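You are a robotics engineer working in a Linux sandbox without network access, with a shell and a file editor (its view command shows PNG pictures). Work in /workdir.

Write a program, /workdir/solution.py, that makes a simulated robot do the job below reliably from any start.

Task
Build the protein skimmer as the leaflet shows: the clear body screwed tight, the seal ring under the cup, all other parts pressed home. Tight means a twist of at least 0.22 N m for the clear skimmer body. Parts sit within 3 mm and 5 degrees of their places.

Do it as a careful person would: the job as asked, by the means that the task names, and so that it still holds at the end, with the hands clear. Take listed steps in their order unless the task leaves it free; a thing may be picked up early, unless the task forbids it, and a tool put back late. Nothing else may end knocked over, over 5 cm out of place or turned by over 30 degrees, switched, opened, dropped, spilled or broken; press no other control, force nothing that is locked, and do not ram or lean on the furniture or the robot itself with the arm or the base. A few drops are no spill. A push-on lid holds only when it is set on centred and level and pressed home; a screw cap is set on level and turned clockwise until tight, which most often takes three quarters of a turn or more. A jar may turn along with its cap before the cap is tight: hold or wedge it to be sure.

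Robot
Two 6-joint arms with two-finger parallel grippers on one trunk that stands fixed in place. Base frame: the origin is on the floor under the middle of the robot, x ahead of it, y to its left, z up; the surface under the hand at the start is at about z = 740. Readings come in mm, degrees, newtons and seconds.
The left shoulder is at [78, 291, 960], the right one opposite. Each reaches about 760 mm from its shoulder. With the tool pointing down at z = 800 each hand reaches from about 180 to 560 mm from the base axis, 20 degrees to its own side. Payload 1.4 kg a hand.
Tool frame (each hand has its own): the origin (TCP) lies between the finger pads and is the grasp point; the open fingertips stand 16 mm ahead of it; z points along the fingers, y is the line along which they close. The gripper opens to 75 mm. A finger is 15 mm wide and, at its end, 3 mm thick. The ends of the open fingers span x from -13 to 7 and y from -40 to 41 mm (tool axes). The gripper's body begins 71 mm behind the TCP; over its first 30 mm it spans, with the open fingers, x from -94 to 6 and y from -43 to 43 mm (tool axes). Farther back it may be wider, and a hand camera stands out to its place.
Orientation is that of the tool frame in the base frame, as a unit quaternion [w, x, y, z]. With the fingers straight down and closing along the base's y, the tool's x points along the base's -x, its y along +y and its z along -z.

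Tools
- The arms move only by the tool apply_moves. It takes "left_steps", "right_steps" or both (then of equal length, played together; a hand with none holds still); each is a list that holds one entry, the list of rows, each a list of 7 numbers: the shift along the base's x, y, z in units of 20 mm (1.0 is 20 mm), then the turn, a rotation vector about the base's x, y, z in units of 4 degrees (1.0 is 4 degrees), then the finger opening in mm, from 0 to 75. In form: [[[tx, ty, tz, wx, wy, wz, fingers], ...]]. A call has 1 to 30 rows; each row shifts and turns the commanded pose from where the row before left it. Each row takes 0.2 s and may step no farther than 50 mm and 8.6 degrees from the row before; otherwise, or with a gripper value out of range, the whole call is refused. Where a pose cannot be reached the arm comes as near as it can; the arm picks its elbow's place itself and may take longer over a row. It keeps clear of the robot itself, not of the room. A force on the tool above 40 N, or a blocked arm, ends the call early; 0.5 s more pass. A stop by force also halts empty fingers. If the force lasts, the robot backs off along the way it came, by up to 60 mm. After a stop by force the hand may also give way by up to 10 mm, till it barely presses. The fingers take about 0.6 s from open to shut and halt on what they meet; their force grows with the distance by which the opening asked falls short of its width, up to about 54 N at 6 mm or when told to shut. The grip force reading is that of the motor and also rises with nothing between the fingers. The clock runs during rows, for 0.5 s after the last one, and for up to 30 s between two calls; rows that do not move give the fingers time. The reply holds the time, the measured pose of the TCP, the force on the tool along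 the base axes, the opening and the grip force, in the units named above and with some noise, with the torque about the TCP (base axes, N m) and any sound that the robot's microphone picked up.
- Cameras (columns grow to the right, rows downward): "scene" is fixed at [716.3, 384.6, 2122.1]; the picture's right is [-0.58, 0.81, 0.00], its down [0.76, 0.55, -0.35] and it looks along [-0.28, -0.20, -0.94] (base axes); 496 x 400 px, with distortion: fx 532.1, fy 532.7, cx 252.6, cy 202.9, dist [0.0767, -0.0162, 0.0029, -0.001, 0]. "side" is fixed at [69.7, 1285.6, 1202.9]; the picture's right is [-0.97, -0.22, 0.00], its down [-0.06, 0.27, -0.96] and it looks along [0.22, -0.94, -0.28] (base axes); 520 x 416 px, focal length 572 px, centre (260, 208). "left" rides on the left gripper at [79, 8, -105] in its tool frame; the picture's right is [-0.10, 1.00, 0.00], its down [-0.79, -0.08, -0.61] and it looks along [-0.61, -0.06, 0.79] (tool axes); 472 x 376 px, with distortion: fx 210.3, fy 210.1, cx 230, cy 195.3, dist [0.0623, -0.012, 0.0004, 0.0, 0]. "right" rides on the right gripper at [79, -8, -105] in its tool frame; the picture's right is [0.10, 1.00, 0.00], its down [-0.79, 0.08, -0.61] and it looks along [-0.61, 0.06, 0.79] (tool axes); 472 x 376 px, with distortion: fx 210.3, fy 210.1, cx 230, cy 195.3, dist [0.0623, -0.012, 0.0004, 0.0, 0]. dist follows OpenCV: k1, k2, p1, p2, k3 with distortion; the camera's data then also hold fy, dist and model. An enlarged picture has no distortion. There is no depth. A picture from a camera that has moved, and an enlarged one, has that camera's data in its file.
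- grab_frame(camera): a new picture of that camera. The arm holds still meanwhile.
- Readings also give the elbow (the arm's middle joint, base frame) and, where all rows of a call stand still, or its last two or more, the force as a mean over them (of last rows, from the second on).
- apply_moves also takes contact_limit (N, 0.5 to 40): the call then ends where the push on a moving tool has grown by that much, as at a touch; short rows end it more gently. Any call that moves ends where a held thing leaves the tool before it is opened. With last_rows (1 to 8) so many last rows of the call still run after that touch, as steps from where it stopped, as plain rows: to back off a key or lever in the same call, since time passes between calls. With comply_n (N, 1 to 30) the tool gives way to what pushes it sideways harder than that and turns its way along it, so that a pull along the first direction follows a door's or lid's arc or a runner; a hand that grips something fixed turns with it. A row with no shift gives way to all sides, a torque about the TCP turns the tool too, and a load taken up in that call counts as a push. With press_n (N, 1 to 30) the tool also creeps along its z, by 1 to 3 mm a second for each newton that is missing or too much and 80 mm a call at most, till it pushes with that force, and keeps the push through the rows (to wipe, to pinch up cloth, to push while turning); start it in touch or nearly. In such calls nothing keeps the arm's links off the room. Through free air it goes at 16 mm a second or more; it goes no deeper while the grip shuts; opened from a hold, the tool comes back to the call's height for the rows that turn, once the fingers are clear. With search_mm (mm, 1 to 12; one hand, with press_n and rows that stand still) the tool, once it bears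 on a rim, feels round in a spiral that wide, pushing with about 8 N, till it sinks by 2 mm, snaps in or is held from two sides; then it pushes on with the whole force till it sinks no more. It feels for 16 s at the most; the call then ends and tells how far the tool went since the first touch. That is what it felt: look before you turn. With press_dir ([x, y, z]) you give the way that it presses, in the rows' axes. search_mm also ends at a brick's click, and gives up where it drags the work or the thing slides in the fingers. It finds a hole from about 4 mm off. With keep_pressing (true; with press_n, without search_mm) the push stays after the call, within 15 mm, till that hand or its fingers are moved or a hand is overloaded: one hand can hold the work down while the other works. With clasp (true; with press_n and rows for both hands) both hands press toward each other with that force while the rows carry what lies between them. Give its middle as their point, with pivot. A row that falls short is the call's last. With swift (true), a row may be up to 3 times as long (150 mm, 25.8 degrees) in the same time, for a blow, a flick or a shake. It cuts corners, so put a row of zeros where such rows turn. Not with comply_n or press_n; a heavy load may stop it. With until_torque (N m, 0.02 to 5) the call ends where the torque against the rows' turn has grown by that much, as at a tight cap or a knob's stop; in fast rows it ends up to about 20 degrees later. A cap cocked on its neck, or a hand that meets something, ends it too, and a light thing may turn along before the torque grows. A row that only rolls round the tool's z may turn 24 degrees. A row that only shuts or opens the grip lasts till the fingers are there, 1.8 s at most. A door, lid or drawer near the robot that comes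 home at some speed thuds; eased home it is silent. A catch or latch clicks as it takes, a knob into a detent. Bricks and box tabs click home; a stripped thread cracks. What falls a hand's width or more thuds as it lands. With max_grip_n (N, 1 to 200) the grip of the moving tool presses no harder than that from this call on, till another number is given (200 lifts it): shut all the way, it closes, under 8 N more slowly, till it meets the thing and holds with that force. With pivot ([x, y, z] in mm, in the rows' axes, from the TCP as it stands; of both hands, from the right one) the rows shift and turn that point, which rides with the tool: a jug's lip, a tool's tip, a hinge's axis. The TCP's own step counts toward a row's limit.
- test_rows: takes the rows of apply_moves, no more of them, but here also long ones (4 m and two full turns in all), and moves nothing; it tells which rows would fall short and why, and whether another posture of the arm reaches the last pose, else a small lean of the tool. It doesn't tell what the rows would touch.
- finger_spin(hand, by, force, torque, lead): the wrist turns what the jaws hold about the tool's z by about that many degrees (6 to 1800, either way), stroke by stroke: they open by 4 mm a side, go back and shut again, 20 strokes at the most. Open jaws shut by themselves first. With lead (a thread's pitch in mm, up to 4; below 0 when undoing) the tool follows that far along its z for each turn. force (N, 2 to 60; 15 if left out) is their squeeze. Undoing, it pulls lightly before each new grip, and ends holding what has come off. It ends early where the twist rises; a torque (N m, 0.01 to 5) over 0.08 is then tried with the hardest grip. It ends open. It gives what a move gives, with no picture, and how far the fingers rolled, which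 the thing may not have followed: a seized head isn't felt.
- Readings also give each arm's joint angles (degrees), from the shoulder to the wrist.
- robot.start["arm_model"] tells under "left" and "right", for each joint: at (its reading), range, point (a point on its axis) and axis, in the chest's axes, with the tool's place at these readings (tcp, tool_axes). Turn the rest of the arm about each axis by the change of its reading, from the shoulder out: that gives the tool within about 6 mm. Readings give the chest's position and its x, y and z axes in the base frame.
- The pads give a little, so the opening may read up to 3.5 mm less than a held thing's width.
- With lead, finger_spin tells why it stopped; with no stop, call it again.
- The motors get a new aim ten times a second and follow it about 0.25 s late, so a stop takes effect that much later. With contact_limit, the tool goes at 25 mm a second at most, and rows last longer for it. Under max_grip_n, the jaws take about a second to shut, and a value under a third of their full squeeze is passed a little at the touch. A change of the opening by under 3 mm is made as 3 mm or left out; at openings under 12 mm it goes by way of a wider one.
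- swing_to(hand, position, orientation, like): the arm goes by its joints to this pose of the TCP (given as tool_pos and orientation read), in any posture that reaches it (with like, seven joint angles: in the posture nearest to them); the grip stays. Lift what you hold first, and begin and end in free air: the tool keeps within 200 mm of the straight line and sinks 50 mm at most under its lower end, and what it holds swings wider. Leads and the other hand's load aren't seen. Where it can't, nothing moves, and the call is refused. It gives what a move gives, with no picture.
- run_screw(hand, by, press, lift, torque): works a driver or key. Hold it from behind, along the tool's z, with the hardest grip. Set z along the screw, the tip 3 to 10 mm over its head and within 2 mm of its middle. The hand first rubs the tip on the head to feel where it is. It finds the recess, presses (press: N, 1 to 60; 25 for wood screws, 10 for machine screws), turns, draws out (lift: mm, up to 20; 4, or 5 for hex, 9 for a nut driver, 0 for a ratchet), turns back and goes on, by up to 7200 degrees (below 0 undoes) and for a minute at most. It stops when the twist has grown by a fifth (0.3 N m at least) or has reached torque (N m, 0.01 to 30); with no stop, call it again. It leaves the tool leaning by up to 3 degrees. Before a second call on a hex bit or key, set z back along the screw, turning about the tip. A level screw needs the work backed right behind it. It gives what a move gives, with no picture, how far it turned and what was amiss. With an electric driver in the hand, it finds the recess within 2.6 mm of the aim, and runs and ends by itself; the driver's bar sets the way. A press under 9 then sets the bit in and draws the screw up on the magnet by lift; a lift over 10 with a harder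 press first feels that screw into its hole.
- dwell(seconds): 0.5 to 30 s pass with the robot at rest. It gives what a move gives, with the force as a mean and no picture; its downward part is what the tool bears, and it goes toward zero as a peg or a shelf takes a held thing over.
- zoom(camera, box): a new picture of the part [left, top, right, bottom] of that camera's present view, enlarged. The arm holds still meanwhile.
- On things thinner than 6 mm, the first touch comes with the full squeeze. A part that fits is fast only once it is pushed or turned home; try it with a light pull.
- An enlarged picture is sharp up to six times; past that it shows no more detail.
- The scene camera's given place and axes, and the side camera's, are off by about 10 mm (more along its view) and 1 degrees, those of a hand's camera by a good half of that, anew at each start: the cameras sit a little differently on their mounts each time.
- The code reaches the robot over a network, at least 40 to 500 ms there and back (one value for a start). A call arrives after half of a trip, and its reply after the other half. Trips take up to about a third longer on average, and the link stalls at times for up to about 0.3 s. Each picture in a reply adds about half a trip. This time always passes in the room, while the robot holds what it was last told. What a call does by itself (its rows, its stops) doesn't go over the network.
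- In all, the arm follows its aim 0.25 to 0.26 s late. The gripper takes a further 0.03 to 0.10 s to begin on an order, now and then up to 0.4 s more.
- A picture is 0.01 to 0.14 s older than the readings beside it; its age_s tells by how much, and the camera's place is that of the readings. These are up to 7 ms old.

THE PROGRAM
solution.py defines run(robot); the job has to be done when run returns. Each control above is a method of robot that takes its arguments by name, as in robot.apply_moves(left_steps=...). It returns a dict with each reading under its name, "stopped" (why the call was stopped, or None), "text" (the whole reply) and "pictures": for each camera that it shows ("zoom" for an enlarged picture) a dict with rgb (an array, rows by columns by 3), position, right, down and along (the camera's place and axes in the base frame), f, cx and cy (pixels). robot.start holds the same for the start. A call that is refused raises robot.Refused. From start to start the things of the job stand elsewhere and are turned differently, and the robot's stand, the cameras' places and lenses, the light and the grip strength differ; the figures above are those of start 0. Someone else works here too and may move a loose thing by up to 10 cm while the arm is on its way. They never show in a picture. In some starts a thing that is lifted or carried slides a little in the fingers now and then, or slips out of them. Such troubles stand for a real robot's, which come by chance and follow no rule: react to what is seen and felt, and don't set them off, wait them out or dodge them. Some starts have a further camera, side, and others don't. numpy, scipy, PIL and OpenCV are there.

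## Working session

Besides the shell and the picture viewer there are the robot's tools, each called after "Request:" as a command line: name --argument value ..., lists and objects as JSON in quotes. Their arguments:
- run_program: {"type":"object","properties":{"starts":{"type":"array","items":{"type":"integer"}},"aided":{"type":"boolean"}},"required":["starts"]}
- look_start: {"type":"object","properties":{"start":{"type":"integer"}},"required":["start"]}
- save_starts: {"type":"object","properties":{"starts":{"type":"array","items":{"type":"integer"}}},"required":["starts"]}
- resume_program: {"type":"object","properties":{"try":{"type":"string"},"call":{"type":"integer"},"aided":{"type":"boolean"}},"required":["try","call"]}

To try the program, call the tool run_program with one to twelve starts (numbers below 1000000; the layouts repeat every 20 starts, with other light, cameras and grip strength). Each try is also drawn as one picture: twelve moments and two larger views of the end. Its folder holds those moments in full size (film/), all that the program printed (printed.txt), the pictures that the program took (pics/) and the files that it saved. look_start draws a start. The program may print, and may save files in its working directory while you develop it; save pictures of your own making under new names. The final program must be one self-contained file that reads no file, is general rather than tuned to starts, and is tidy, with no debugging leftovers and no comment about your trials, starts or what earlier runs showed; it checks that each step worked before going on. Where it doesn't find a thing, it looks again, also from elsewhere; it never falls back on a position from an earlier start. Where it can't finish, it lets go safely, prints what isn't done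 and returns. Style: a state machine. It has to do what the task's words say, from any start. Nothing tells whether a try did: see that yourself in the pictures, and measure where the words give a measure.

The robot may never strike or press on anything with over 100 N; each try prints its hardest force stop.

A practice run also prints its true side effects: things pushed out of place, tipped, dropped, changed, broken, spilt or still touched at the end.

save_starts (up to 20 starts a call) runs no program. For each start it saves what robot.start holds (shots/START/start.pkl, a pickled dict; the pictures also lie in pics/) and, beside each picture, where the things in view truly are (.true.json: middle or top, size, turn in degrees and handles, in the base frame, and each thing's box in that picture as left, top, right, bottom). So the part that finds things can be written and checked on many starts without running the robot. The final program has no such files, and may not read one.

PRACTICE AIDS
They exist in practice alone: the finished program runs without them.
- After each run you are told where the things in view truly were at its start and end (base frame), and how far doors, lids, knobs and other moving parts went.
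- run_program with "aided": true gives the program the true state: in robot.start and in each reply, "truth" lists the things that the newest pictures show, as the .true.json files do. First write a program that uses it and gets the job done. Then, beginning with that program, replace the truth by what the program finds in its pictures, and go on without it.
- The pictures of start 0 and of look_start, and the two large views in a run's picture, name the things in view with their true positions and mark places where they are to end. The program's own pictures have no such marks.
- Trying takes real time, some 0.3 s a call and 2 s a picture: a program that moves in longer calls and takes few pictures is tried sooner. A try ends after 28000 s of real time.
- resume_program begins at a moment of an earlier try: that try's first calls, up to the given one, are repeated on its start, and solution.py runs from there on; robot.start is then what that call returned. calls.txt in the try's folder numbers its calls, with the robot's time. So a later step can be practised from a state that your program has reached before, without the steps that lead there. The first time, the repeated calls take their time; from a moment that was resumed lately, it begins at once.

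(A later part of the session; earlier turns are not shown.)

Request:
run_program --starts '[40,51,52,53,54,55,56,57,58,59,60,61]' --aided true

```text
start 40: the program ran to its end; ended at 803 s after 533 calls; force stops 0; side effects: none; picture: runs/039_start40/film.png
truly, at the start (base frame, mm): skimmer base middle [318.0, 15.0, 773.0], turned 107.0 degrees; black seal ring middle [300.0, -207.0, 761.0], turned -100.0 degrees; red bubble plate middle [460.0, 475.0, 750.0], turned 32.0 degrees; clear skimmer body middle [448.0, 303.0, 773.0], turned 153.0 degrees; collection cup middle [495.0, -257.0, 771.0], turned 131.0 degrees; red cup lid middle [540.0, -17.0, 753.0], turned 115.0 degrees; grey drain pipe middle [319.0, 405.0, 797.0], turned -96.0 degrees; red level knob middle [460.0, 125.0, 754.0], turned -117.0 degrees; blue air tube middle [285.0, -287.0, 800.0], turned -100.0 degrees; white air muffler middle [449.0, -391.0, 753.0], turned 36.0 degrees; skimmer parts holder middle [295.0, -236.0, 754.0], turned -100.0 degrees
truly, at the end (base frame, mm): skimmer base middle [318.0, 16.0, 773.0], turned 107.0 degrees; black seal ring middle [317.0, 16.0, 893.0], turned 67.0 degrees; red bubble plate middle [318.0, 16.0, 798.0], turned -34.0 degrees; clear skimmer body middle [318.0, 16.0, 842.0], turned 7.0 degrees; collection cup middle [318.0, 16.0, 926.0], turned -177.0 degrees; red cup lid middle [318.0, 16.0, 964.0], turned 135.0 degrees; grey drain pipe middle [297.0, 81.0, 826.0], turned -62.0 degrees; red level knob middle [297.0, 81.0, 881.0], turned -38.0 degrees; blue air tube middle [337.0, -47.0, 840.0], turned -143.0 degrees; white air muffler middle [337.0, -47.0, 897.0], turned -68.0 degrees; skimmer parts holder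 middle [295.0, -236.0, 754.0], turned -101.0 degrees
[533] The skimmer is built.
wall 934 cpu 63 calls 533

start 51: the program ran to its end; ended at 832 s after 552 calls; force stops 0; side effects: none; picture: runs/039_start51/film.png
truly, at the start (base frame, mm): skimmer base middle [455.0, 78.0, 773.0], turned -30.0 degrees; black seal ring middle [485.0, -93.0, 761.0], turned -83.0 degrees; red bubble plate middle [435.0, 440.0, 750.0], turned -144.0 degrees; clear skimmer body middle [413.0, 273.0, 773.0], turned -147.0 degrees; collection cup middle [364.0, -126.0, 771.0], turned -42.0 degrees; red cup lid middle [660.0, -309.0, 753.0], turned 70.0 degrees; grey drain pipe middle [523.0, 380.0, 797.0], turned -59.0 degrees; red level knob middle [607.0, 42.0, 754.0], turned 3.0 degrees; blue air tube middle [495.0, -174.0, 800.0], turned -83.0 degrees; white air muffler middle [505.0, -320.0, 753.0], turned -110.0 degrees; skimmer parts holder middle [489.0, -123.0, 754.0], turned -83.0 degrees
truly, at the end (base frame, mm): skimmer base middle [317.0, 38.0, 773.0], turned 89.0 degrees; black seal ring middle [317.0, 37.0, 893.0], turned -35.0 degrees; red bubble plate middle [317.0, 38.0, 798.0], turned 156.0 degrees; clear skimmer body middle [317.0, 38.0, 842.0], turned -63.0 degrees; collection cup middle [317.0, 38.0, 926.0], turned -21.0 degrees; red cup lid middle [317.0, 38.0, 964.0], turned 121.0 degrees; grey drain pipe middle [318.0, 106.0, 826.0], turned -134.0 degrees; red level knob middle [318.0, 106.0, 881.0], turned -34.0 degrees; blue air tube middle [316.0, -28.0, 840.0], turned -100.0 degrees; white air muffler middle [316.0, -28.0, 897.0], turned -51.0 degrees
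[552] The skimmer is built.
wall 976 cpu 70 calls 552

start 52: the program ran to its end; ended at 992 s after 708 calls; force stops 0; side effects: none; picture: runs/039_start52/film.png
truly, at the start (base frame, mm): skimmer base middle [568.0, 85.0, 773.0], turned 119.0 degrees; black seal ring middle [404.0, -51.0, 761.0], turned -92.0 degrees; red bubble plate middle [355.0, 128.0, 750.0], turned -14.0 degrees; clear skimmer body middle [541.0, 351.0, 773.0], turned 72.0 degrees; collection cup middle [523.0, -355.0, 771.0], turned 70.0 degrees; red cup lid middle [465.0, -215.0, 753.0], turned 98.0 degrees; grey drain pipe middle [628.0, 423.0, 797.0], turned -68.0 degrees; red level knob middle [399.0, 218.0, 754.0], turned 53.0 degrees; blue air tube middle [401.0, -133.0, 800.0], turned -92.0 degrees; white air muffler middle [628.0, -197.0, 753.0], turned 80.0 degrees; skimmer parts holder middle [403.0, -81.0, 754.0], turned -92.0 degrees
truly, at the end (base frame, mm): skimmer base middle [456.0, 115.0, 773.0], turned 85.0 degrees; black seal ring middle [455.0, 116.0, 893.0], turned -102.0 degrees; red bubble plate middle [456.0, 115.0, 798.0], turned -4.0 degrees; clear skimmer body middle [456.0, 115.0, 842.0], turned 170.0 degrees; collection cup middle [456.0, 115.0, 926.0], turned 146.0 degrees; red cup lid middle [456.0, 115.0, 964.0], turned 162.0 degrees; grey drain pipe middle [461.0, 183.0, 826.0], turned -128.0 degrees; red level knob middle [461.0, 183.0, 881.0], turned 8.0 degrees; blue air tube middle [450.0, 50.0, 840.0], turned -120.0 degrees; white air muffler middle [450.0, 50.0, 897.0], turned -131.0 degrees
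[708] The skimmer is built.
wall 1111 cpu 85 calls 708

start 53: the program ran to its end; ended at 870 s after 617 calls; force stops 0; side effects: none; picture: runs/039_start53/film.png
truly, at the start (base frame, mm): skimmer base middle [509.0, 38.0, 773.0], turned -2.0 degrees; black seal ring middle [428.0, -263.0, 761.0], turned -117.0 degrees; red bubble plate middle [616.0, 345.0, 750.0], turned 143.0 degrees; clear skimmer body middle [436.0, 186.0, 773.0], turned -79.0 degrees; collection cup middle [583.0, -396.0, 771.0], turned -105.0 degrees; red cup lid middle [492.0, -462.0, 753.0], turned -177.0 degrees; grey drain pipe middle [372.0, 357.0, 797.0], turned -79.0 degrees; red level knob middle [554.0, 147.0, 754.0], turned -78.0 degrees; blue air tube middle [391.0, -336.0, 800.0], turned -117.0 degrees; white air muffler middle [532.0, -203.0, 753.0], turned -154.0 degrees; skimmer parts holder middle [414.0, -290.0, 754.0], turned -117.0 degrees
truly, at the end (base frame, mm): skimmer base middle [315.0, -57.0, 773.0], turned 90.0 degrees; black seal ring middle [314.0, -57.0, 893.0], turned 27.0 degrees; red bubble plate middle [315.0, -57.0, 798.0], turned 79.0 degrees; clear skimmer body middle [315.0, -57.0, 842.0], turned 148.0 degrees; collection cup middle [315.0, -57.0, 926.0], turned -46.0 degrees; red cup lid middle [315.0, -57.0, 964.0], turned -122.0 degrees; grey drain pipe middle [314.0, 11.0, 826.0], turned -48.0 degrees; red level knob middle [314.0, 11.0, 881.0], turned -128.0 degrees; blue air tube middle [315.0, -123.0, 840.0], turned -160.0 degrees; white air muffler middle [315.0, -123.0, 897.0], turned -70.0 degrees; skimmer parts holder middle [412.0, -289.0, 754.0], turned -118.0 degrees
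[53] reach: the base is not where it was
[617] The skimmer is built.
wall 1034 cpu 79 calls 617

start 54: the program ran to its end; ended at 921 s after 573 calls; force stops 0; side effects: none; picture: runs/039_start54/film.png
truly, at the start (base frame, mm): skimmer base middle [379.0, -73.0, 773.0], turned 118.0 degrees; black seal ring middle [490.0, -277.0, 761.0], turned -95.0 degrees; red bubble plate middle [442.0, 105.0, 750.0], turned 33.0 degrees; clear skimmer body middle [590.0, 346.0, 773.0], turned -113.0 degrees; collection cup middle [357.0, -410.0, 771.0], turned 176.0 degrees; red cup lid middle [589.0, -237.0, 753.0], turned -87.0 degrees; grey drain pipe middle [405.0, 335.0, 797.0], turned -87.0 degrees; red level knob middle [543.0, -30.0, 754.0], turned -100.0 degrees; blue air tube middle [482.0, -359.0, 800.0], turned -95.0 degrees; white air muffler middle [440.0, -473.0, 753.0], turned -160.0 degrees; skimmer parts holder middle [487.0, -307.0, 754.0], turned -95.0 degrees
truly, at the end (base frame, mm): skimmer base middle [379.0, -73.0, 773.0], turned 118.0 degrees; black seal ring middle [379.0, -73.0, 893.0], turned 44.0 degrees; red bubble plate middle [379.0, -73.0, 798.0], turned 18.0 degrees; clear skimmer body middle [379.0, -73.0, 842.0], turned 48.0 degrees; collection cup middle [379.0, -73.0, 926.0], turned -135.0 degrees; red cup lid middle [379.0, -73.0, 964.0], turned -53.0 degrees; grey drain pipe middle [347.0, -12.0, 826.0], turned -55.0 degrees; red level knob middle [347.0, -12.0, 881.0], turned 128.0 degrees; blue air tube middle [410.0, -131.0, 840.0], turned -117.0 degrees; white air muffler middle [410.0, -131.0, 897.0], turned -77.0 degrees
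[123] reach: the body is not where it was
[573] The skimmer is built.
wall 1050 cpu 72 calls 573

start 55: the program ran to its end; ended at 994 s after 757 calls; force stops 0; side effects: none; picture: runs/039_start55/film.png
truly, at the start (base frame, mm): skimmer base middle [399.0, -93.0, 773.0], turned -10.0 degrees; black seal ring middle [612.0, -228.0, 761.0], turned -93.0 degrees; red bubble plate middle [401.0, 124.0, 750.0], turned -67.0 degrees; clear skimmer body middle [547.0, 51.0, 773.0], turned -154.0 degrees; collection cup middle [506.0, -299.0, 771.0], turned -114.0 degrees; red cup lid middle [372.0, -397.0, 753.0], turned -113.0 degrees; grey drain pipe middle [367.0, 348.0, 797.0], turned -54.0 degrees; red level knob middle [316.0, 68.0, 754.0], turned 9.0 degrees; blue air tube middle [609.0, -310.0, 800.0], turned -93.0 degrees; white air muffler middle [484.0, -538.0, 753.0], turned 32.0 degrees
truly, at the end (base frame, mm): skimmer base middle [330.0, -79.0, 773.0], turned 90.0 degrees; black seal ring middle [331.0, -79.0, 893.0], turned -49.0 degrees; red bubble plate middle [330.0, -79.0, 798.0], turned -157.0 degrees; clear skimmer body middle [330.0, -79.0, 842.0], turned 97.0 degrees; collection cup middle [330.0, -79.0, 926.0], turned -99.0 degrees; red cup lid middle [330.0, -79.0, 964.0], turned -63.0 degrees; grey drain pipe middle [330.0, -11.0, 826.0], turned -32.0 degrees; red level knob middle [330.0, -11.0, 881.0], turned 69.0 degrees; blue air tube middle [331.0, -145.0, 840.0], turned -4.0 degrees; white air muffler middle [331.0, -145.0, 897.0], turned -42.0 degrees
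[140] set_down: the body has slipped out of the fingers
[177] grasp: the body has slipped out of the fingers
[217] line_up: the body has slipped out of the fingers
[757] The skimmer is built.
wall 1112 cpu 82 calls 757

start 56: the program ran to its end; ended at 934 s after 558 calls; force stops 0; side effects: none; picture: runs/039_start56/film.png
truly, at the start (base frame, mm): skimmer base middle [288.0, 113.0, 773.0], turned -130.0 degrees; black seal ring middle [286.0, -313.0, 761.0], turned -63.0 degrees; red bubble plate middle [256.0, 325.0, 750.0], turned 78.0 degrees; clear skimmer body middle [457.0, -71.0, 773.0], turned -156.0 degrees; collection cup middle [340.0, -624.0, 771.0], turned -34.0 degrees; red cup lid middle [427.0, -221.0, 753.0], turned -53.0 degrees; grey drain pipe middle [431.0, 245.0, 797.0], turned -104.0 degrees; red level knob middle [474.0, 330.0, 754.0], turned 133.0 degrees; blue air tube middle [324.0, -386.0, 800.0], turned -63.0 degrees; white air muffler middle [258.0, -69.0, 753.0], turned -57.0 degrees; skimmer parts holder middle [300.0, -340.0, 754.0], turned -63.0 degrees
truly, at the end (base frame, mm): skimmer base middle [270.0, 102.0, 773.0], turned 90.0 degrees; black seal ring middle [270.0, 102.0, 893.0], turned -139.0 degrees; red bubble plate middle [270.0, 102.0, 798.0], turned -25.0 degrees; clear skimmer body middle [270.0, 102.0, 842.0], turned 48.0 degrees; collection cup middle [270.0, 102.0, 926.0], turned 72.0 degrees; red cup lid middle [270.0, 102.0, 964.0], turned -8.0 degrees; grey drain pipe middle [270.0, 170.0, 826.0], turned -29.0 degrees; red level knob middle [270.0, 170.0, 881.0], turned 168.0 degrees; blue air tube middle [270.0, 36.0, 840.0], turned -76.0 degrees; white air muffler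 middle [270.0, 36.0, 897.0], turned -39.0 degrees; skimmer parts holder middle [302.0, -342.0, 754.0], turned -63.0 degrees
[558] The skimmer is built.
wall 1049 cpu 65 calls 558

start 57: the program ran to its end; ended at 997 s after 702 calls; force stops 0; side effects: none; picture: runs/039_start57/film.png
truly, at the start (base frame, mm): skimmer base middle [418.0, 65.0, 773.0], turned 103.0 degrees; black seal ring middle [576.0, -203.0, 761.0], turned -119.0 degrees; red bubble plate middle [467.0, 236.0, 750.0], turned 84.0 degrees; clear skimmer body middle [301.0, 326.0, 773.0], turned -163.0 degrees; collection cup middle [383.0, -429.0, 771.0], turned -46.0 degrees; red cup lid middle [280.0, -150.0, 753.0], turned 148.0 degrees; grey drain pipe middle [467.0, 390.0, 797.0], turned -65.0 degrees; red level knob middle [259.0, 91.0, 754.0], turned 97.0 degrees; blue air tube middle [537.0, -275.0, 800.0], turned -119.0 degrees; white air muffler middle [374.0, -338.0, 753.0], turned -29.0 degrees; skimmer parts holder middle [562.0, -229.0, 754.0], turned -119.0 degrees
truly, at the end (base frame, mm): skimmer base middle [371.0, 63.0, 773.0], turned 75.0 degrees; black seal ring middle [371.0, 62.0, 893.0], turned -34.0 degrees; red bubble plate middle [371.0, 63.0, 798.0], turned 64.0 degrees; clear skimmer body middle [371.0, 63.0, 842.0], turned 139.0 degrees; collection cup middle [371.0, 63.0, 926.0], turned 20.0 degrees; red cup lid middle [371.0, 63.0, 963.0], turned 176.0 degrees; grey drain pipe middle [389.0, 128.0, 826.0], turned -111.0 degrees; red level knob middle [389.0, 128.0, 881.0], turned -154.0 degrees; blue air tube middle [354.0, -1.0, 840.0], turned 85.0 degrees; white air muffler middle [354.0, -1.0, 897.0], turned -50.0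 degrees
[532] reach: the knob is not where it was
[702] The skimmer is built.
wall 1129 cpu 77 calls 702

start 58: the program ran to its end; ended at 856 s after 622 calls; force stops 0; side effects: none; picture: runs/039_start58/film.png
truly, at the start (base frame, mm): skimmer base middle [508.0, 0.0, 773.0], turned 106.0 degrees; black seal ring middle [564.0, -210.0, 761.0], turned -111.0 degrees; red bubble plate middle [360.0, 47.0, 750.0], turned 64.0 degrees; clear skimmer body middle [430.0, 285.0, 773.0], turned 142.0 degrees; collection cup middle [476.0, -379.0, 771.0], turned 21.0 degrees; red cup lid middle [370.0, -65.0, 753.0], turned -63.0 degrees; grey drain pipe middle [522.0, 216.0, 797.0], turned -91.0 degrees; red level knob middle [642.0, 338.0, 754.0], turned -123.0 degrees; blue air tube middle [534.0, -286.0, 800.0], turned -111.0 degrees; white air muffler middle [398.0, -224.0, 753.0], turned -2.0 degrees; skimmer parts holder middle [553.0, -238.0, 754.0], turned -111.0 degrees
truly, at the end (base frame, mm): skimmer base middle [447.0, 81.0, 773.0], turned 105.0 degrees; black seal ring middle [448.0, 80.0, 893.0], turned -43.0 degrees; red bubble plate middle [447.0, 81.0, 798.0], turned 88.0 degrees; clear skimmer body middle [447.0, 81.0, 842.0], turned 77.0 degrees; collection cup middle [447.0, 81.0, 926.0], turned 83.0 degrees; red cup lid middle [447.0, 81.0, 964.0], turned -36.0 degrees; grey drain pipe middle [430.0, 147.0, 826.0], turned -122.0 degrees; red level knob middle [430.0, 147.0, 881.0], turned -178.0 degrees; blue air tube middle [463.0, 17.0, 840.0], turned 75.0 degrees; white air muffler middle [463.0, 17.0, 897.0], turned -155.0 degrees
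[622] The skimmer is built.
wall 1001 cpu 64 calls 622

start 59: the program ran to its end; ended at 1304 s after 889 calls; force stops 0; side effects: none; picture: runs/039_start59/film.png
truly, at the start (base frame, mm): skimmer base middle [525.0, 129.0, 773.0], turned 158.0 degrees; black seal ring middle [629.0, -81.0, 761.0], turned -115.0 degrees; red bubble plate middle [381.0, 397.0, 750.0], turned 115.0 degrees; clear skimmer body middle [669.0, 542.0, 773.0], turned 58.0 degrees; collection cup middle [426.0, -318.0, 771.0], turned -98.0 degrees; red cup lid middle [361.0, 186.0, 753.0], turned 16.0 degrees; grey drain pipe middle [484.0, 346.0, 797.0], turned -91.0 degrees; red level knob middle [708.0, 290.0, 754.0], turned -37.0 degrees; blue air tube middle [595.0, -156.0, 800.0], turned -115.0 degrees; white air muffler middle [379.0, -210.0, 753.0], turned -42.0 degrees; skimmer parts holder middle [616.0, -109.0, 754.0], turned -115.0 degrees
truly, at the end (base frame, mm): skimmer base middle [378.0, -38.0, 773.0], turned 91.0 degrees; black seal ring middle [378.0, -38.0, 893.0], turned -49.0 degrees; red bubble plate middle [378.0, -38.0, 798.0], turned 14.0 degrees; clear skimmer body middle [378.0, -38.0, 842.0], turned 4.0 degrees; collection cup middle [378.0, -38.0, 926.0], turned -62.0 degrees; red cup lid middle [378.0, -38.0, 964.0], turned -10.0 degrees; grey drain pipe middle [377.0, 30.0, 826.0], turned -121.0 degrees; red level knob middle [377.0, 30.0, 881.0], turned -80.0 degrees; blue air tube middle [379.0, -104.0, 840.0], turned -70.0 degrees; white air muffler middle [379.0, -104.0, 897.0], turned -77.0 degrees
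[70] set_down: the base has slipped out of the fingers
[109] set_down: the base has slipped out of the fingers
[224] grasp: the fingers have missed the body
[251] grasp: the fingers have missed the body
[327] reach: the body is not where it was
[372] grasp: the body has slipped out of the fingers
[889] The skimmer is built.
wall 1413 cpu 186 calls 889

start 60: the program ran to its end; ended at 764 s after 548 calls; force stops 0; side effects: none; picture: runs/039_start60/film.png
truly, at the start (base frame, mm): skimmer base middle [318.0, 15.0, 773.0], turned 107.0 degrees; black seal ring middle [300.0, -207.0, 761.0], turned -100.0 degrees; red bubble plate middle [460.0, 475.0, 750.0], turned 32.0 degrees; clear skimmer body middle [448.0, 303.0, 773.0], turned 153.0 degrees; collection cup middle [495.0, -257.0, 771.0], turned 131.0 degrees; red cup lid middle [540.0, -17.0, 753.0], turned 115.0 degrees; grey drain pipe middle [319.0, 405.0, 797.0], turned -96.0 degrees; red level knob middle [460.0, 125.0, 754.0], turned -117.0 degrees; blue air tube middle [285.0, -287.0, 800.0], turned -100.0 degrees; white air muffler middle [449.0, -391.0, 753.0], turned 36.0 degrees; skimmer parts holder middle [295.0, -236.0, 754.0], turned -100.0 degrees
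truly, at the end (base frame, mm): skimmer base middle [317.0, 15.0, 773.0], turned 108.0 degrees; black seal ring middle [317.0, 15.0, 893.0], turned 71.0 degrees; red bubble plate middle [317.0, 15.0, 798.0], turned -34.0 degrees; clear skimmer body middle [317.0, 15.0, 842.0], turned -14.0 degrees; collection cup middle [317.0, 15.0, 926.0], turned -178.0 degrees; red cup lid middle [317.0, 15.0, 964.0], turned 135.0 degrees; grey drain pipe middle [297.0, 80.0, 826.0], turned -62.0 degrees; red level knob middle [297.0, 80.0, 881.0], turned -39.0 degrees; blue air tube middle [337.0, -48.0, 840.0], turned -143.0 degrees; white air muffler middle [337.0, -48.0, 897.0], turned -68.0 degrees; skimmer parts holder middle [292.0, -236.0, 754.0], turned -102.0 degrees
[548] The skimmer is built.
wall 954 cpu 67 calls 548

start 61: the program ran to its end; ended at 845 s after 574 calls; force stops 0; side effects: none; picture: runs/039_start61/film.png
truly, at the start (base frame, mm): skimmer base middle [383.0, -9.0, 773.0], turned -7.0 degrees; black seal ring middle [417.0, -209.0, 761.0], turned -72.0 degrees; red bubble plate middle [576.0, 88.0, 750.0], turned -79.0 degrees; clear skimmer body middle [412.0, 182.0, 773.0], turned -146.0 degrees; collection cup middle [380.0, -505.0, 771.0], turned 154.0 degrees; red cup lid middle [327.0, -407.0, 753.0], turned 31.0 degrees; grey drain pipe middle [575.0, 273.0, 797.0], turned -126.0 degrees; red level knob middle [567.0, -20.0, 754.0], turned 66.0 degrees; blue air tube middle [443.0, -287.0, 800.0], turned -72.0 degrees; white air muffler middle [304.0, -115.0, 753.0], turned 115.0 degrees; skimmer parts holder middle [427.0, -237.0, 754.0], turned -72.0 degrees
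truly, at the end (base frame, mm): skimmer base middle [383.0, -9.0, 773.0], turned -7.0 degrees; black seal ring middle [383.0, -9.0, 893.0], turned -41.0 degrees; red bubble plate middle [383.0, -9.0, 798.0], turned -106.0 degrees; clear skimmer body middle [383.0, -9.0, 842.0], turned -123.0 degrees; collection cup middle [383.0, -9.0, 926.0], turned -133.0 degrees; red cup lid middle [383.0, -9.0, 964.0], turned 116.0 degrees; grey drain pipe middle [450.0, -18.0, 826.0], turned 62.0 degrees; red level knob middle [450.0, -18.0, 881.0], turned 88.0 degrees; blue air tube middle [318.0, 0.0, 840.0], turned 62.0 degrees; white air muffler middle [318.0, 0.0, 897.0], turned 137.0 degrees
[574] The skimmer is built.
wall 955 cpu 60 calls 574
```

```bash
cd /workdir && wc -l tmp/s0.txt && grep -c FAIL tmp/s0.txt; grep FAIL tmp/s0.txt | head -30; ps aux | grep synth | head; wc -l src/*.py
```

```text
78 tmp/s0.txt
2
4 edge 316 cost 86 L20m37->(405,-60,75) plate:L0 body:L60>R0 ring:R10 cup:R10 lid:FAIL pipe:L20 knob:L30 tube:R0 muffler:R70>R40
67 edge 256 cost 75 L0->(330,-40,90) plate:L0 body:FAIL ring:R20 cup:R10 lid:R20 pipe:L10 knob:L0 tube:R20 muffler:R90>R40
agent     3524  0.0  0.0   4320  2688 ?        S    08:17   0:00 grep synth
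   209 src/a_geom.py
   202 src/b_solids.py
   109 src/c_shapes.py
   229 src/d_vision.py
   186 src/e_search.py
   212 src/f_belief.py
   206 src/g_arm.py
   171 src/h_eyes.py
   378 src/i_plan.py
   564 src/j_job.py
   140 src/z_dev.py
  2606 total
```

```bash
cd /workdir && cat src/j_job.py
```

```text
# ------------------------------------------------------------------ the job

SEARCH_ORDER = ("leaflet", "base", "holder", "ring", "tube", "body", "muffler", "plate", "lid", "knob", "cup", "pipe")
LOOKOUTS = ((290, 250, -15, 0), (350, 130, -85, 10), (340, 330, 35, 5), (330, 200, -20, 25))  # x, y, facing, lean
FAR_LOOKOUTS = ((420, 440, 15, 10), (440, 200, -15, 15), (280, 480, 60, 5), (250, 60, -70, 0))
PUSHES = (5, 11, 17, 24, 30, 34)  # N
SCREW_STEP, PITCH = 3 * DEG, 3.0
SCREW_PUSH, HOLD_DOWN = 10.0, 28.0  # N at first and at most; the push keeps the base from turning along
SNUG, FIRM, TIGHT = 0.17, 0.33, 0.42  # N m as read, which includes up to 0.08 of friction in the wrist
MOST_TRIES, MOST_STROKES = 14, 20  # for one step of the leaflet


class Assembly:
    """The state machine. Each state is a method that returns the next one; Trouble leads to `recover`.

    survey > calibrate > explore > choose > reach > close_in > grasp
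    grasp > set_down > choose                        to turn a part or to pass it to the other arm
    grasp > line_up > press > release > choose       the ring needs no pressing
    grasp > line_up > set_on > screw <> regrip > release > choose
    close_in > tamp > release > choose               if the ring hangs on the neck
    choose > finish
    recover > get_clear > survey                     and after too many tries: give_up > finish
    """

    def __init__(self, robot):
        self.robot = robot
        belief = Belief()
        self.parts = {name: Part(belief, name) for name in SHAPES}
        self.arms = {side: Arm(robot, belief, side) for side in SHOULDER}
        self.eyes = Eyes(robot, belief, self.parts, self.arms)
        self.planner = Planner(self.parts, self.arms)
        self.todo = list(SEATS)
        self.tally = collections.Counter()  # of tries, troubles, pushes and strokes in the present step
        self.calibrated = self.sited = False
        self.part, self.arm, self.helper, self.move = self.parts["base"], self.arms["left"], None, None

    def run(self, state=None):
        state = state or self.survey
        while state != self.finish:
            try:
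                state = state()
            except Exception as trouble:  # whatever it is, the hands must end up safe
                print(f"{state.__name__}: {trouble}")
                self.tally.update(("tries", "troubles"))
                state = self.recover
            if self.tally["tries"] > MOST_TRIES:
                state = self.give_up()
        self.finish()

    # ---- moving

    def go(self, arm, T):
        arm.travel(self.planner.route(arm, arm.linkage.solve(T)))

    def park(self, arm):
        x, lean = (340, 0) if arm.held else (150, 22)  # a load stays over the table
        goal = joints(arm.side, tool_pose((x, 520 * arm.sign, 1020), -15 * DEG * arm.sign, lean * DEG))
        if np.abs(arm.q - goal).max() > 5 * DEG:
            arm.travel(self.planner.route(arm, goal))

    def go_to_lookout(self, arm, x, y, facing, lean):
        self.go(arm, tool_pose((x, y * arm.sign, 1000), facing * DEG * arm.sign, lean * DEG))

    def post_helper(self, tool, rise):
        """The other hand takes up a place from which it sees the joint from the side."""
        helper, seat = self.planner.other(self.arm), SEATS[self.part.name]
        mouth = self.seat(seat.mouth)
        marks = at(mouth, heading(np.arange(8) * 45 * DEG) * (seat.radius + 6) + 2 * EZ)
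        postures = self.arm.linkage.solve(np.array([tool, shifted(tool, rise * EZ), backed(tool, BACK_OFF)]))
        helper.opening, self.helper = 75.0, None
        for q in self.planner.lookout(helper, mouth[:3, 3], marks, postures):
            with contextlib.suppress(Trouble):
                helper.travel(self.planner.route(helper, q))
                self.eyes.glance(helper.side)
                self.helper = helper
                return
        self.park(helper)

    def draw_back(self):
        """Draws the hand back along its fingers, as far as the joints allow."""
        tools = np.array([backed(self.arm.T, far) for far in np.linspace(BACK_OFF, LEAST_BACK_OFF, 4)])
        fine = joint_room(self.arm.linkage.solve(tools[:-1])) > 2 * DEG
        self.arm.glide(tools[np.r_[fine, True].argmax()], step=6.0)

    def bear(self, start, end):
        """Changes the push on the part, along the axis of its seat, from one force to another."""
        goal = self.on_axis()
        forces = np.linspace(start, end, 2 + int(abs(end - start) / 3))[1:]
        self.arm.trace([self.tool_for(goal)] * len(forces), -forces[:, None] * goal[:3, 2], goal[:3, 3])

    # ---- the part and its seat

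    def seat(self, height=None):
        """The pose of the part on the axis of its seat: at home, or at a height."""
        seat = SEATS[self.part.name]
        return self.parts[seat.onto].T @ pose((seat.x, 0, seat.home if height is None else height))

    def misfit(self):
        """How far the part is beside the axis of its seat, how far above home, and how far tilted in degrees."""
        local = inv(self.seat()) @ self.part.T
        return vec(norm(local[:2, 3]), local[2, 3], angle_between(local[:3, 2], EZ) / DEG)

    def past_mouth(self):
        seat = SEATS[self.part.name]
        return self.misfit()[1] < seat.mouth - seat.home - 2.5

    def entered(self):
        """Whether the part has gone in at the mouth of its seat."""
        return self.part.name in SEATS and self.past_mouth() and (np.abs(self.misfit()) < (5, 16, 10)).all()

    def aligned(self, goal):
        """The part's pose at a goal; a round part keeps its spin."""
        part = self.part
        return pose(goal[:3, 3], turn_onto(part.axis, goal[:3, 2]) @ part.T[:3, :3]) if part.name in ROUND else goal

    def tool_for(self, goal):
        return self.aligned(goal) @ inv(self.part.local)

    def on_axis(self):
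        """The pose on the axis of the seat that is nearest to the part."""
        return self.aligned(self.seat(SEATS[self.part.name].home + self.misfit()[1]))

    # ---- looking

    def watch(self, camera, part):
        """Makes sure that a thing is where it is thought to be, or has only been nudged."""
        if part.slant > 45:
            part.jostle(0.7, DEG)
        if self.eyes.look(camera, [part])[part.name] == MISSING:
            if self.loose(part):
                part.jostle(5, 4 * DEG)
            if self.eyes.look(camera, [part])[part.name] == MISSING:
                raise Trouble(f"the {part.name} is not where it was")

    def look_about(self):
        """The working hand takes its bearings, and the scene camera checks on loose things that it misses."""
        for name, result in self.eyes.glance(self.arm.side).items():
            if result == MISSING and not self.parts[name].parent and not self.tally["troubles"]:
                self.watch("scene", self.parts[name])

    def loose(self, part):
        return part is not self.arm.held and (part.name in self.todo or part.name not in SEATS)

    def missing(self):
        return [self.parts[name] for name in SEARCH_ORDER if not self.parts[name].known]

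    def seek(self, camera, view):
        """Looks for the missing things: in the holder, on their seats and all over the table."""
        search = Search(view)
        for part in self.missing():
            places = [("holder", IN_HOLDER[part.name])] if part.name in IN_HOLDER else []
            if part is self.part and part.name in self.todo:
                seat = SEATS[part.name]
                places.append((seat.onto, (seat.x, 0, seat.home + 2)))
            if part.known or any(self.eyes.finds_on(camera, part, self.parts[on], place) for on, place in places):
                continue
            if self.loose(part):
                self.eyes.finds_on_table(camera, part, search)
        return search

    def allow_slide(self, shift, turn):
        """The held part may have slid between the pads."""
        T = self.arm.T
        droop, roll = (turn if free else 0.2 * DEG for free in (self.move.grasp.out, self.part.name not in ROUND))
        self.part.loosen((shift, 0.1, shift), (droop, turn, roll), T[:3, :3], at(T, PINCH))

    def check_load(self):
        """Finds out how the part lies in the fingers."""
        for shift, turn in ((1, 2 * DEG), (3, 9 * DEG)):
            self.allow_slide(shift, turn)
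            if self.eyes.look(self.arm.side, [self.arm.fingers, self.part])[self.part.name] != MISSING:
                return

    def measure(self, closely):
        """Looks at the part and its seat with both hands' cameras, and tells whether any sees the part."""
        seat = SEATS[self.part.name]
        onto = self.parts[seat.onto]
        rim = heading(np.arange(8) * 45 * DEG) * seat.radius
        points = np.vstack([at(self.seat(seat.mouth - 8), rim), at(self.part.T, rim + 8 * EZ), at(self.part.T, rim)])
        if not closely:
            points = np.vstack([at(thing.T, thing.corners()) for thing in (onto, self.part)])
        things = [self.parts["base"]] * (seat.onto != "base") + [onto, self.part]
        seen = [self.eyes.look(arm.side, things, points, 8.0) for arm in (self.arm, self.helper) if arm]
        results = {view[onto.name] for view in seen}
        if MISSING in results and SEEN not in results and not any(view["base"] == SEEN for view in seen):
            raise Trouble(f"the {onto.name} is not where it was")
        return any(view[self.part.name] == SEEN for view in seen)

    # ---- gripping

    def take_hold(self):
        """Shuts the fingers on the part, which centres it between them."""
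        arm, part, grasp = self.arm, self.part, self.move.grasp
        arm.grip(0)
        if not 0.8 * grasp.width - 1.5 < arm.width < grasp.width + 2.5:
            raise Trouble(f"the fingers have missed the {part.name}")
        arm.held, arm.held_width = part, arm.width
        part.hand_over(arm.linkage)
        part.loosen((1, 3, 0.5), 2 * DEG, arm.T[:3, :3], at(arm.T, PINCH))
        jaws = arm.T[:3, 1]
        pinched = at(part.T, EX * grasp.x + EZ * at(inv(part.local), PINCH + EZ * grasp.shallow)[2])
        pinched += jaws * math.copysign(grasp.out, jaws @ (arm.T[:3, 3] - pinched))
        centred = turned(part.T, turn_onto(part.axis, unit(part.axis - jaws * (jaws @ part.axis))), pinched)
        part.pin(shifted(centred, jaws * (jaws @ (arm.T[:3, 3] - pinched))), pinched, (50, 0.4, 50),
                 (0.7 * DEG, 1, 0.7 * DEG), arm.T[:3, :3], arm.linkage)

    def let_go(self, parent):
        """Opens the fingers. A body that is left on its thread is known to be in line with the base."""
        arm, part = self.arm, self.part
        arm.held = None
        part.hand_over(parent)
        arm.grip(self.move.grasp.opening)
        if parent and part.name == "body":
            part.loosen(3, 2 * DEG)
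            part.pin(self.on_axis(), part.origin, (0.2, 0.2, 9), (0.2 * DEG, 0.2 * DEG, 9), other=parent)

    # ---- states: finding things

    def survey(self):
        """With the arms out of the way: makes sure of the known things, and searches for the others."""
        for arm in self.arms.values():
            self.park(arm)
        for name in SEARCH_ORDER:
            part = self.parts[name]
            if part.known and self.loose(part):
                part.jostle(3, 3 * DEG)
                if self.eyes.examine("scene", part) == MISSING:
                    part.forget()
        self.sited &= self.parts["base"].known
        if self.missing():
            self.planner.near_edge = self.seek("scene", self.eyes.overview("scene")).near_edge()
        return self.explore if self.calibrated else self.calibrate

    def calibrate(self):
        """Each hand looks at its fingers, and at the table from a few postures."""
        for arm in self.arms.values():
            tips = at(arm.T, [(x, y, z) for x, z in ((7, 16), (-40, -25)) for y in (-45, 45)])
            for _ in range(2):
                self.eyes.look(arm.side, [arm.fingers], tips)
            lost = True
            for lookout in LOOKOUTS:
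                self.go_to_lookout(arm, *lookout)
                lost = not self.eyes.glance(arm.side, lost) and lost
            if lost:
                raise Trouble(f"the {arm.side} hand's camera finds nothing")
            self.park(arm)
        self.calibrated = True
        return self.explore

    def explore(self):
        """Searches from elsewhere for what the scene camera has not found: from the side, and by the hands."""
        def complete():
            return all(self.parts[name].known for name in ["base", *self.todo])

        if not complete() and "side" in self.eyes.cameras and self.eyes.glance("side", lost=True):
            self.seek("side", self.eyes.overview("side"))
        for arm in self.arms.values():
            for lookout in LOOKOUTS + FAR_LOOKOUTS:
                if not complete():
                    self.go_to_lookout(arm, *lookout)
                    self.eyes.glance(arm.side)
                    self.seek(arm.side, self.eyes.cameras[arm.side].view())
            self.park(arm)
        return self.choose

    # ---- states: taking a part

    def choose(self):
        """Decides what to move next, with which arm, and where to."""
        if not self.todo:
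            return self.finish
        self.tally["tries"] += 1
        for name in ("base", self.todo[0]):
            if not self.parts[name].known:
                self.eyes.demand -= 0.1
                raise Trouble(f"the {name} is nowhere to be seen")
        bare = "plate" in self.todo and self.parts["plate"].parent is not self.parts["base"]
        move = self.planner.base_move(self.todo) if bare and not self.sited else None
        self.sited = move is None
        if self.arm.held:
            return self.line_up if self.sited and self.move.goal is None else self.put_by
        if self.todo[0] == "ring" and self.parts["ring"].parent is self.parts["body"]:
            jaws = heading(azimuth(self.parts["ring"].axis) + self.tally["tamps"] // 2 * 60 * DEG)
            self.part, self.move = self.parts["body"], self.planner.astride(jaws)
        else:
            self.part = self.parts["base" if move else self.todo[0]]
            self.move = move or self.planner.next_move(self.part.name)
        self.arm, self.helper = self.arms[self.move.side], None
        return self.reach

    def reach(self):
        """Brings the open fingers around the part, looking at it on the way."""
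        arm, part, hold = self.arm, self.part, self.move.hold
        self.park(self.planner.other(arm))
        arm.opening = self.move.grasp.opening
        high = shifted(backed(part.T @ hold, BACK_OFF), LIFT * EZ)
        if joint_room(arm.linkage.solve(high)) > 3 * DEG:
            self.go(arm, high)
            self.look_about()
            self.watch(arm.side, part)
        self.go(arm, backed(part.T @ hold, BACK_OFF))
        self.watch(arm.side, part)
        goal = backed(part.T @ hold, 26)
        arm.settle(goal, at(goal, PINCH), goal[:3, 2], (2, 3), tries=2)
        self.watch(arm.side, part)
        arm.glide(backed(part.T @ hold, 4), step=3.0)
        return self.close_in

    def close_in(self):
        """Puts the pads right where they are to pinch."""
        arm, part = self.arm, self.part
        for _ in range(3):
            goal = part.T @ self.move.hold
            arm.settle(goal, at(goal, PINCH), goal[:3, 2], (1.3, 1.2))
            self.watch(arm.side, part)
            if (arm.miss(part.T @ self.move.hold, at(goal, PINCH), goal[:3, 2]) < (2.0, 1.8)).all():
                break
        if self.move.grasp.dip:
            arm.glide(shifted(part.T @ self.move.hold, -self.move.grasp.dip * EZ), step=1.0)
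        return self.tamp if self.move.grasp == COLLAR else self.grasp

    def grasp(self):
        """Takes the part and lifts it, unless it is in its seat already."""
        entered = self.entered()
        self.take_hold()
        self.arm.heard = ""
        if entered:
            return self.screw if self.part.name == "body" else self.press
        self.arm.glide(shifted(self.arm.T, LIFT * EZ), step=5.0)
        self.check_load()
        return self.line_up if self.move.goal is None else self.set_down

    def put_by(self):
        """Finds a place for a part that can't go where it was meant to."""
        self.move = self.planner.lay_by(self.arm, self.move)
        return self.set_down

    def set_down(self):
        """Stands or lays the part on the table."""
        arm, part, goal = self.arm, self.part, self.move.goal
        cost, tool = self.planner.placing(arm, self.move.grasp, goal)
        if cost == np.inf:
            return self.put_by
        self.go(arm, shifted(tool, (LIFT - 5) * EZ))
        self.check_load()
        self.look_about()
        tool = shifted(self.tool_for(goal), arm.overhang * EZ)
        arm.settle(shifted(tool, 10 * EZ), at(goal, middle(part.name)), -EZ, (2, 2))
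        arm.glide(shifted(tool, -2 * EZ), step=2.0)
        if arm.weight:
            arm.trace([arm.T] * 2, -arm.weight * EZ, part.middle)
        self.let_go(None)
        self.draw_back()
        if part.name == "base":
            self.sited = not self.move.stopgap
        part.rest = part.nearest_rest()
        part.loosen(2, 3 * DEG, pivot=part.middle)
        part.pin(part.rest_pose(), part.middle, (50, 50, 0.2), (0.2 * DEG, 0.2 * DEG, 1))
        if part.slant > 45:
            part.jostle(8, 6 * DEG)
            self.eyes.look("scene", [part])
        self.watch(arm.side, part)
        return self.choose

    # ---- states: fitting it

    def line_up(self):
        """Brings the part just over its seat, guided by both hands' cameras."""
        arm, part, seat = self.arm, self.part, SEATS[self.part.name]
        rise = seat.clear - seat.home + HOVER
        cost, tool = self.planner.placing(arm, self.move.grasp, self.seat(seat.home + seat.drop), rise, fitting=True)
        if cost == np.inf:
            return self.put_by
        self.go(arm, shifted(tool, rise * EZ))
        self.check_load()
        self.watch(arm.side, self.parts["base"])
        self.post_helper(tool, rise)
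        self.allow_slide(1, 2 * DEG)
        self.measure(False)
        if seat.clear > seat.mouth:
            self.hover(seat.clear + 4, 2.0)
        if part.name == "ring":  # it falls down the neck by itself
            self.hover(seat.mouth + arm.overhang + 2.5, 0.55)
            return self.release
        self.hover(seat.mouth + 4, 0.8)
        return self.set_on if part.name == "body" else self.press

    def hover(self, height, tolerance):
        """Holds the part on the axis of its seat at a height."""
        arm = self.arm
        for _ in range(4):
            goal = self.seat(height)
            arm.settle(self.tool_for(goal), goal[:3, 3], -goal[:3, 2], (tolerance, 2.5))
            self.allow_slide(0.3, 0.5 * DEG)
            if not self.measure(True):
                self.check_load()
            goal = self.seat(height)
            if arm.miss(self.tool_for(goal), goal[:3, 3], goal[:3, 2])[0] < 1.3 * tolerance:
                return

    def press(self):
        """Pushes the part home, harder and harder till it snaps in."""
        arm, force = self.arm, 0
        arm.glide(self.tool_for(self.seat()), step=1.5)
        for more in PUSHES:
            if "snap" in arm.heard:
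                break
            if force == PUSHES[0] and not self.past_mouth():
                return self.feel
            self.bear(force, more)
            force = more
        self.bear(force, 0)
        self.tally["pushes"] += 1
        if "snap" not in arm.heard and self.tally["pushes"] < 2:
            raise Trouble(f"the {self.part.name} has not snapped in")
        return self.release

    def feel(self):
        """The part bears on the rim of its seat, so it feels round for the way in."""
        arm = self.arm
        self.tally["tries"] += 1
        self.bear(0, 0)
        arm.send([joints(arm.side, arm.command)] * 3, press_n=8, search_mm=5, press_dir=[0.0, 0.0, -1.0])
        sunk = self.past_mouth()
        arm.pin_command()
        if not sunk:
            raise Trouble(f"the {self.part.name} does not go in")
        self.allow_slide(2, 3 * DEG)
        self.part.pin(self.on_axis(), self.part.origin, (0.3, 0.3, 9), 1, other=self.parts["base"])
        return self.release if "snap" in arm.heard else self.press

    def tamp(self):
        """The fingers centre the ring by closing on the collar below it, and then push it down from the rim."""
        arm, tool = self.arm, self.part.T @ self.move.hold
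        self.part = self.parts["ring"]
        self.tally["tamps"] += 1
        arm.grip(COLLAR.width - 2)
        arm.grip(60)
        over = shifted(tool, 36 * EZ)
        arm.glide(over, step=4.0)
        arm.settle(over, at(over, PINCH), -EZ, (1, 2))
        for opening in (41, 44):
            arm.grip(opening)
            arm.glide(shifted(tool, 17 * EZ), step=1.5)
            arm.glide(over, step=4.0)
        return self.release

    def set_on(self):
        """Lowers the body on to its thread."""
        self.arm.glide(self.tool_for(self.seat(SEATS["body"].home + 4)), step=1.5)
        self.measure(True)
        if not self.entered():
            raise Trouble("the body does not go on to its thread")
        self.park(self.planner.other(self.arm))
        self.helper = None
        return self.screw

    def screw(self):
        """One clockwise stroke. Toward the end of the thread it goes step by step, reading the twist after each."""
        arm, seat, push = self.arm, self.on_axis(), SCREW_PUSH
        self.tally["strokes"] += 1
        if self.tally["strokes"] % MOST_STROKES == 0:
            raise Trouble("the body does not get tight")
        tools = self.planner.sweep(arm, self.tool_for(seat), seat, -SCREW_STEP)[1:]
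        free = (min(self.misfit()[1], 4.5) - 1.8) / PITCH * 2 * math.pi / SCREW_STEP
        self.bear(0, push)
        while len(tools):
            count = int(np.clip(free, 1, 15))
            arm.trace(tools[:count], -push * seat[:3, 2], seat[:3, 3])
            tools, free, twist = tools[count:], free - count, arm.torque @ seat[:3, 2]
            self.tally["firm"] += twist > FIRM
            if twist > TIGHT or self.tally["firm"] > 3:
                self.bear(push, 0)
                return self.release
            if twist > SNUG:
                free, push = 0, min(push + 5, HOLD_DOWN)
        self.bear(push, 0)
        return self.regrip

    def regrip(self):
        """The open fingers go back round the body for the next stroke."""
        arm, part, base = self.arm, self.part, self.parts["base"]

        def straight_over():
            spun = azimuth((inv(part.T) @ arm.T)[:3, 0]) + math.pi
            return part.T @ GRASPS["body"][0].hold(spun)

        self.let_go(base)
        base.jostle(1.5, 3 * DEG)
        arm.trace(self.planner.sweep(arm, shifted(straight_over(), 3 * EZ), part.T, 7 * DEG))
        self.measure(False)
        goal = straight_over()
        arm.settle(goal, at(goal, PINCH), goal[:3, 2], (1.2, 1.5))
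        self.take_hold()
        return self.screw

    def release(self):
        """Lets go of the part and checks where it sits."""
        part, onto = self.part, self.parts[SEATS[self.part.name].onto]
        self.let_go(onto)
        self.draw_back()
        self.parts["base"].jostle(*((2, 6 * DEG) if part.name == "body" else (1, 0.7 * DEG)))
        if part.name == "ring":
            self.watch(self.arm.side, onto)
            askew = self.seat(127) @ spin(2, np.arange(0, 360, 45) * DEG) @ spin(1, 18 * DEG)
            part.put(self.eyes.likeliest(self.arm.side, part, [self.seat(), *askew]), onto)
        part.loosen((1, 1, 3), 2 * DEG)
        seen = [self.measure(closely) for closely in (False, True)]
        if not any(seen) or (np.abs(self.misfit()) > ((4, 4, 6) if "snap" in self.arm.heard else (3, 2.5, 5))).any():
            if part.name == "ring" and self.tally["tamps"] < 4:
                return self.choose
            raise Trouble(f"the {part.name} does not sit as it should")
        part.pin(self.aligned(self.seat()), part.origin, 0.3, (0.3 * DEG, 0.3 * DEG, 9), other=onto)
        self.todo.remove(part.name)
        self.tally.clear()
        self.planner.mishaps.clear()
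        self.eyes.demand = CONVINCING
        return self.choose

    # ---- states: trouble and the end

    def recover(self):
        """After any trouble. A part that has snapped in all the same only has to be let go."""
        self.helper = None
        self.planner.mishaps.append(self.arm.T)
        for arm in self.arms.values():
            arm.pin_command()
        if self.arm.held and self.entered() and "snap" in self.arm.heard:
            return self.release
        return self.get_clear

    def get_clear(self):
        """Takes the working hand away. It leaves a part that is in its seat, and keeps one that is not."""
        arm = self.arm
        if arm.held and self.entered():
            self.let_go(self.parts[SEATS[self.part.name].onto])
            self.part.loosen(1, 2 * DEG)
        elif self.move and not arm.held:
            arm.grip(max(arm.opening, self.move.grasp.opening))
        way_out = self.planner.way_out(arm)
        if way_out is not None:
            arm.glide(way_out, step=6.0)
        return self.survey

    def give_up(self):
        """Gets the working hand clear, and sets down what it holds."""
        for state in (self.recover, self.get_clear):
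                state()
        for _ in range(3):
                if self.arm.held:
                    self.put_by()()
        return self.finish

    def finish(self):
        for arm in self.arms.values():
                self.park(arm)
        print("Not fitted: " + ", ".join(self.todo) if self.todo else "The skimmer is built.")


def run(robot):
    Assembly(robot).run()
```

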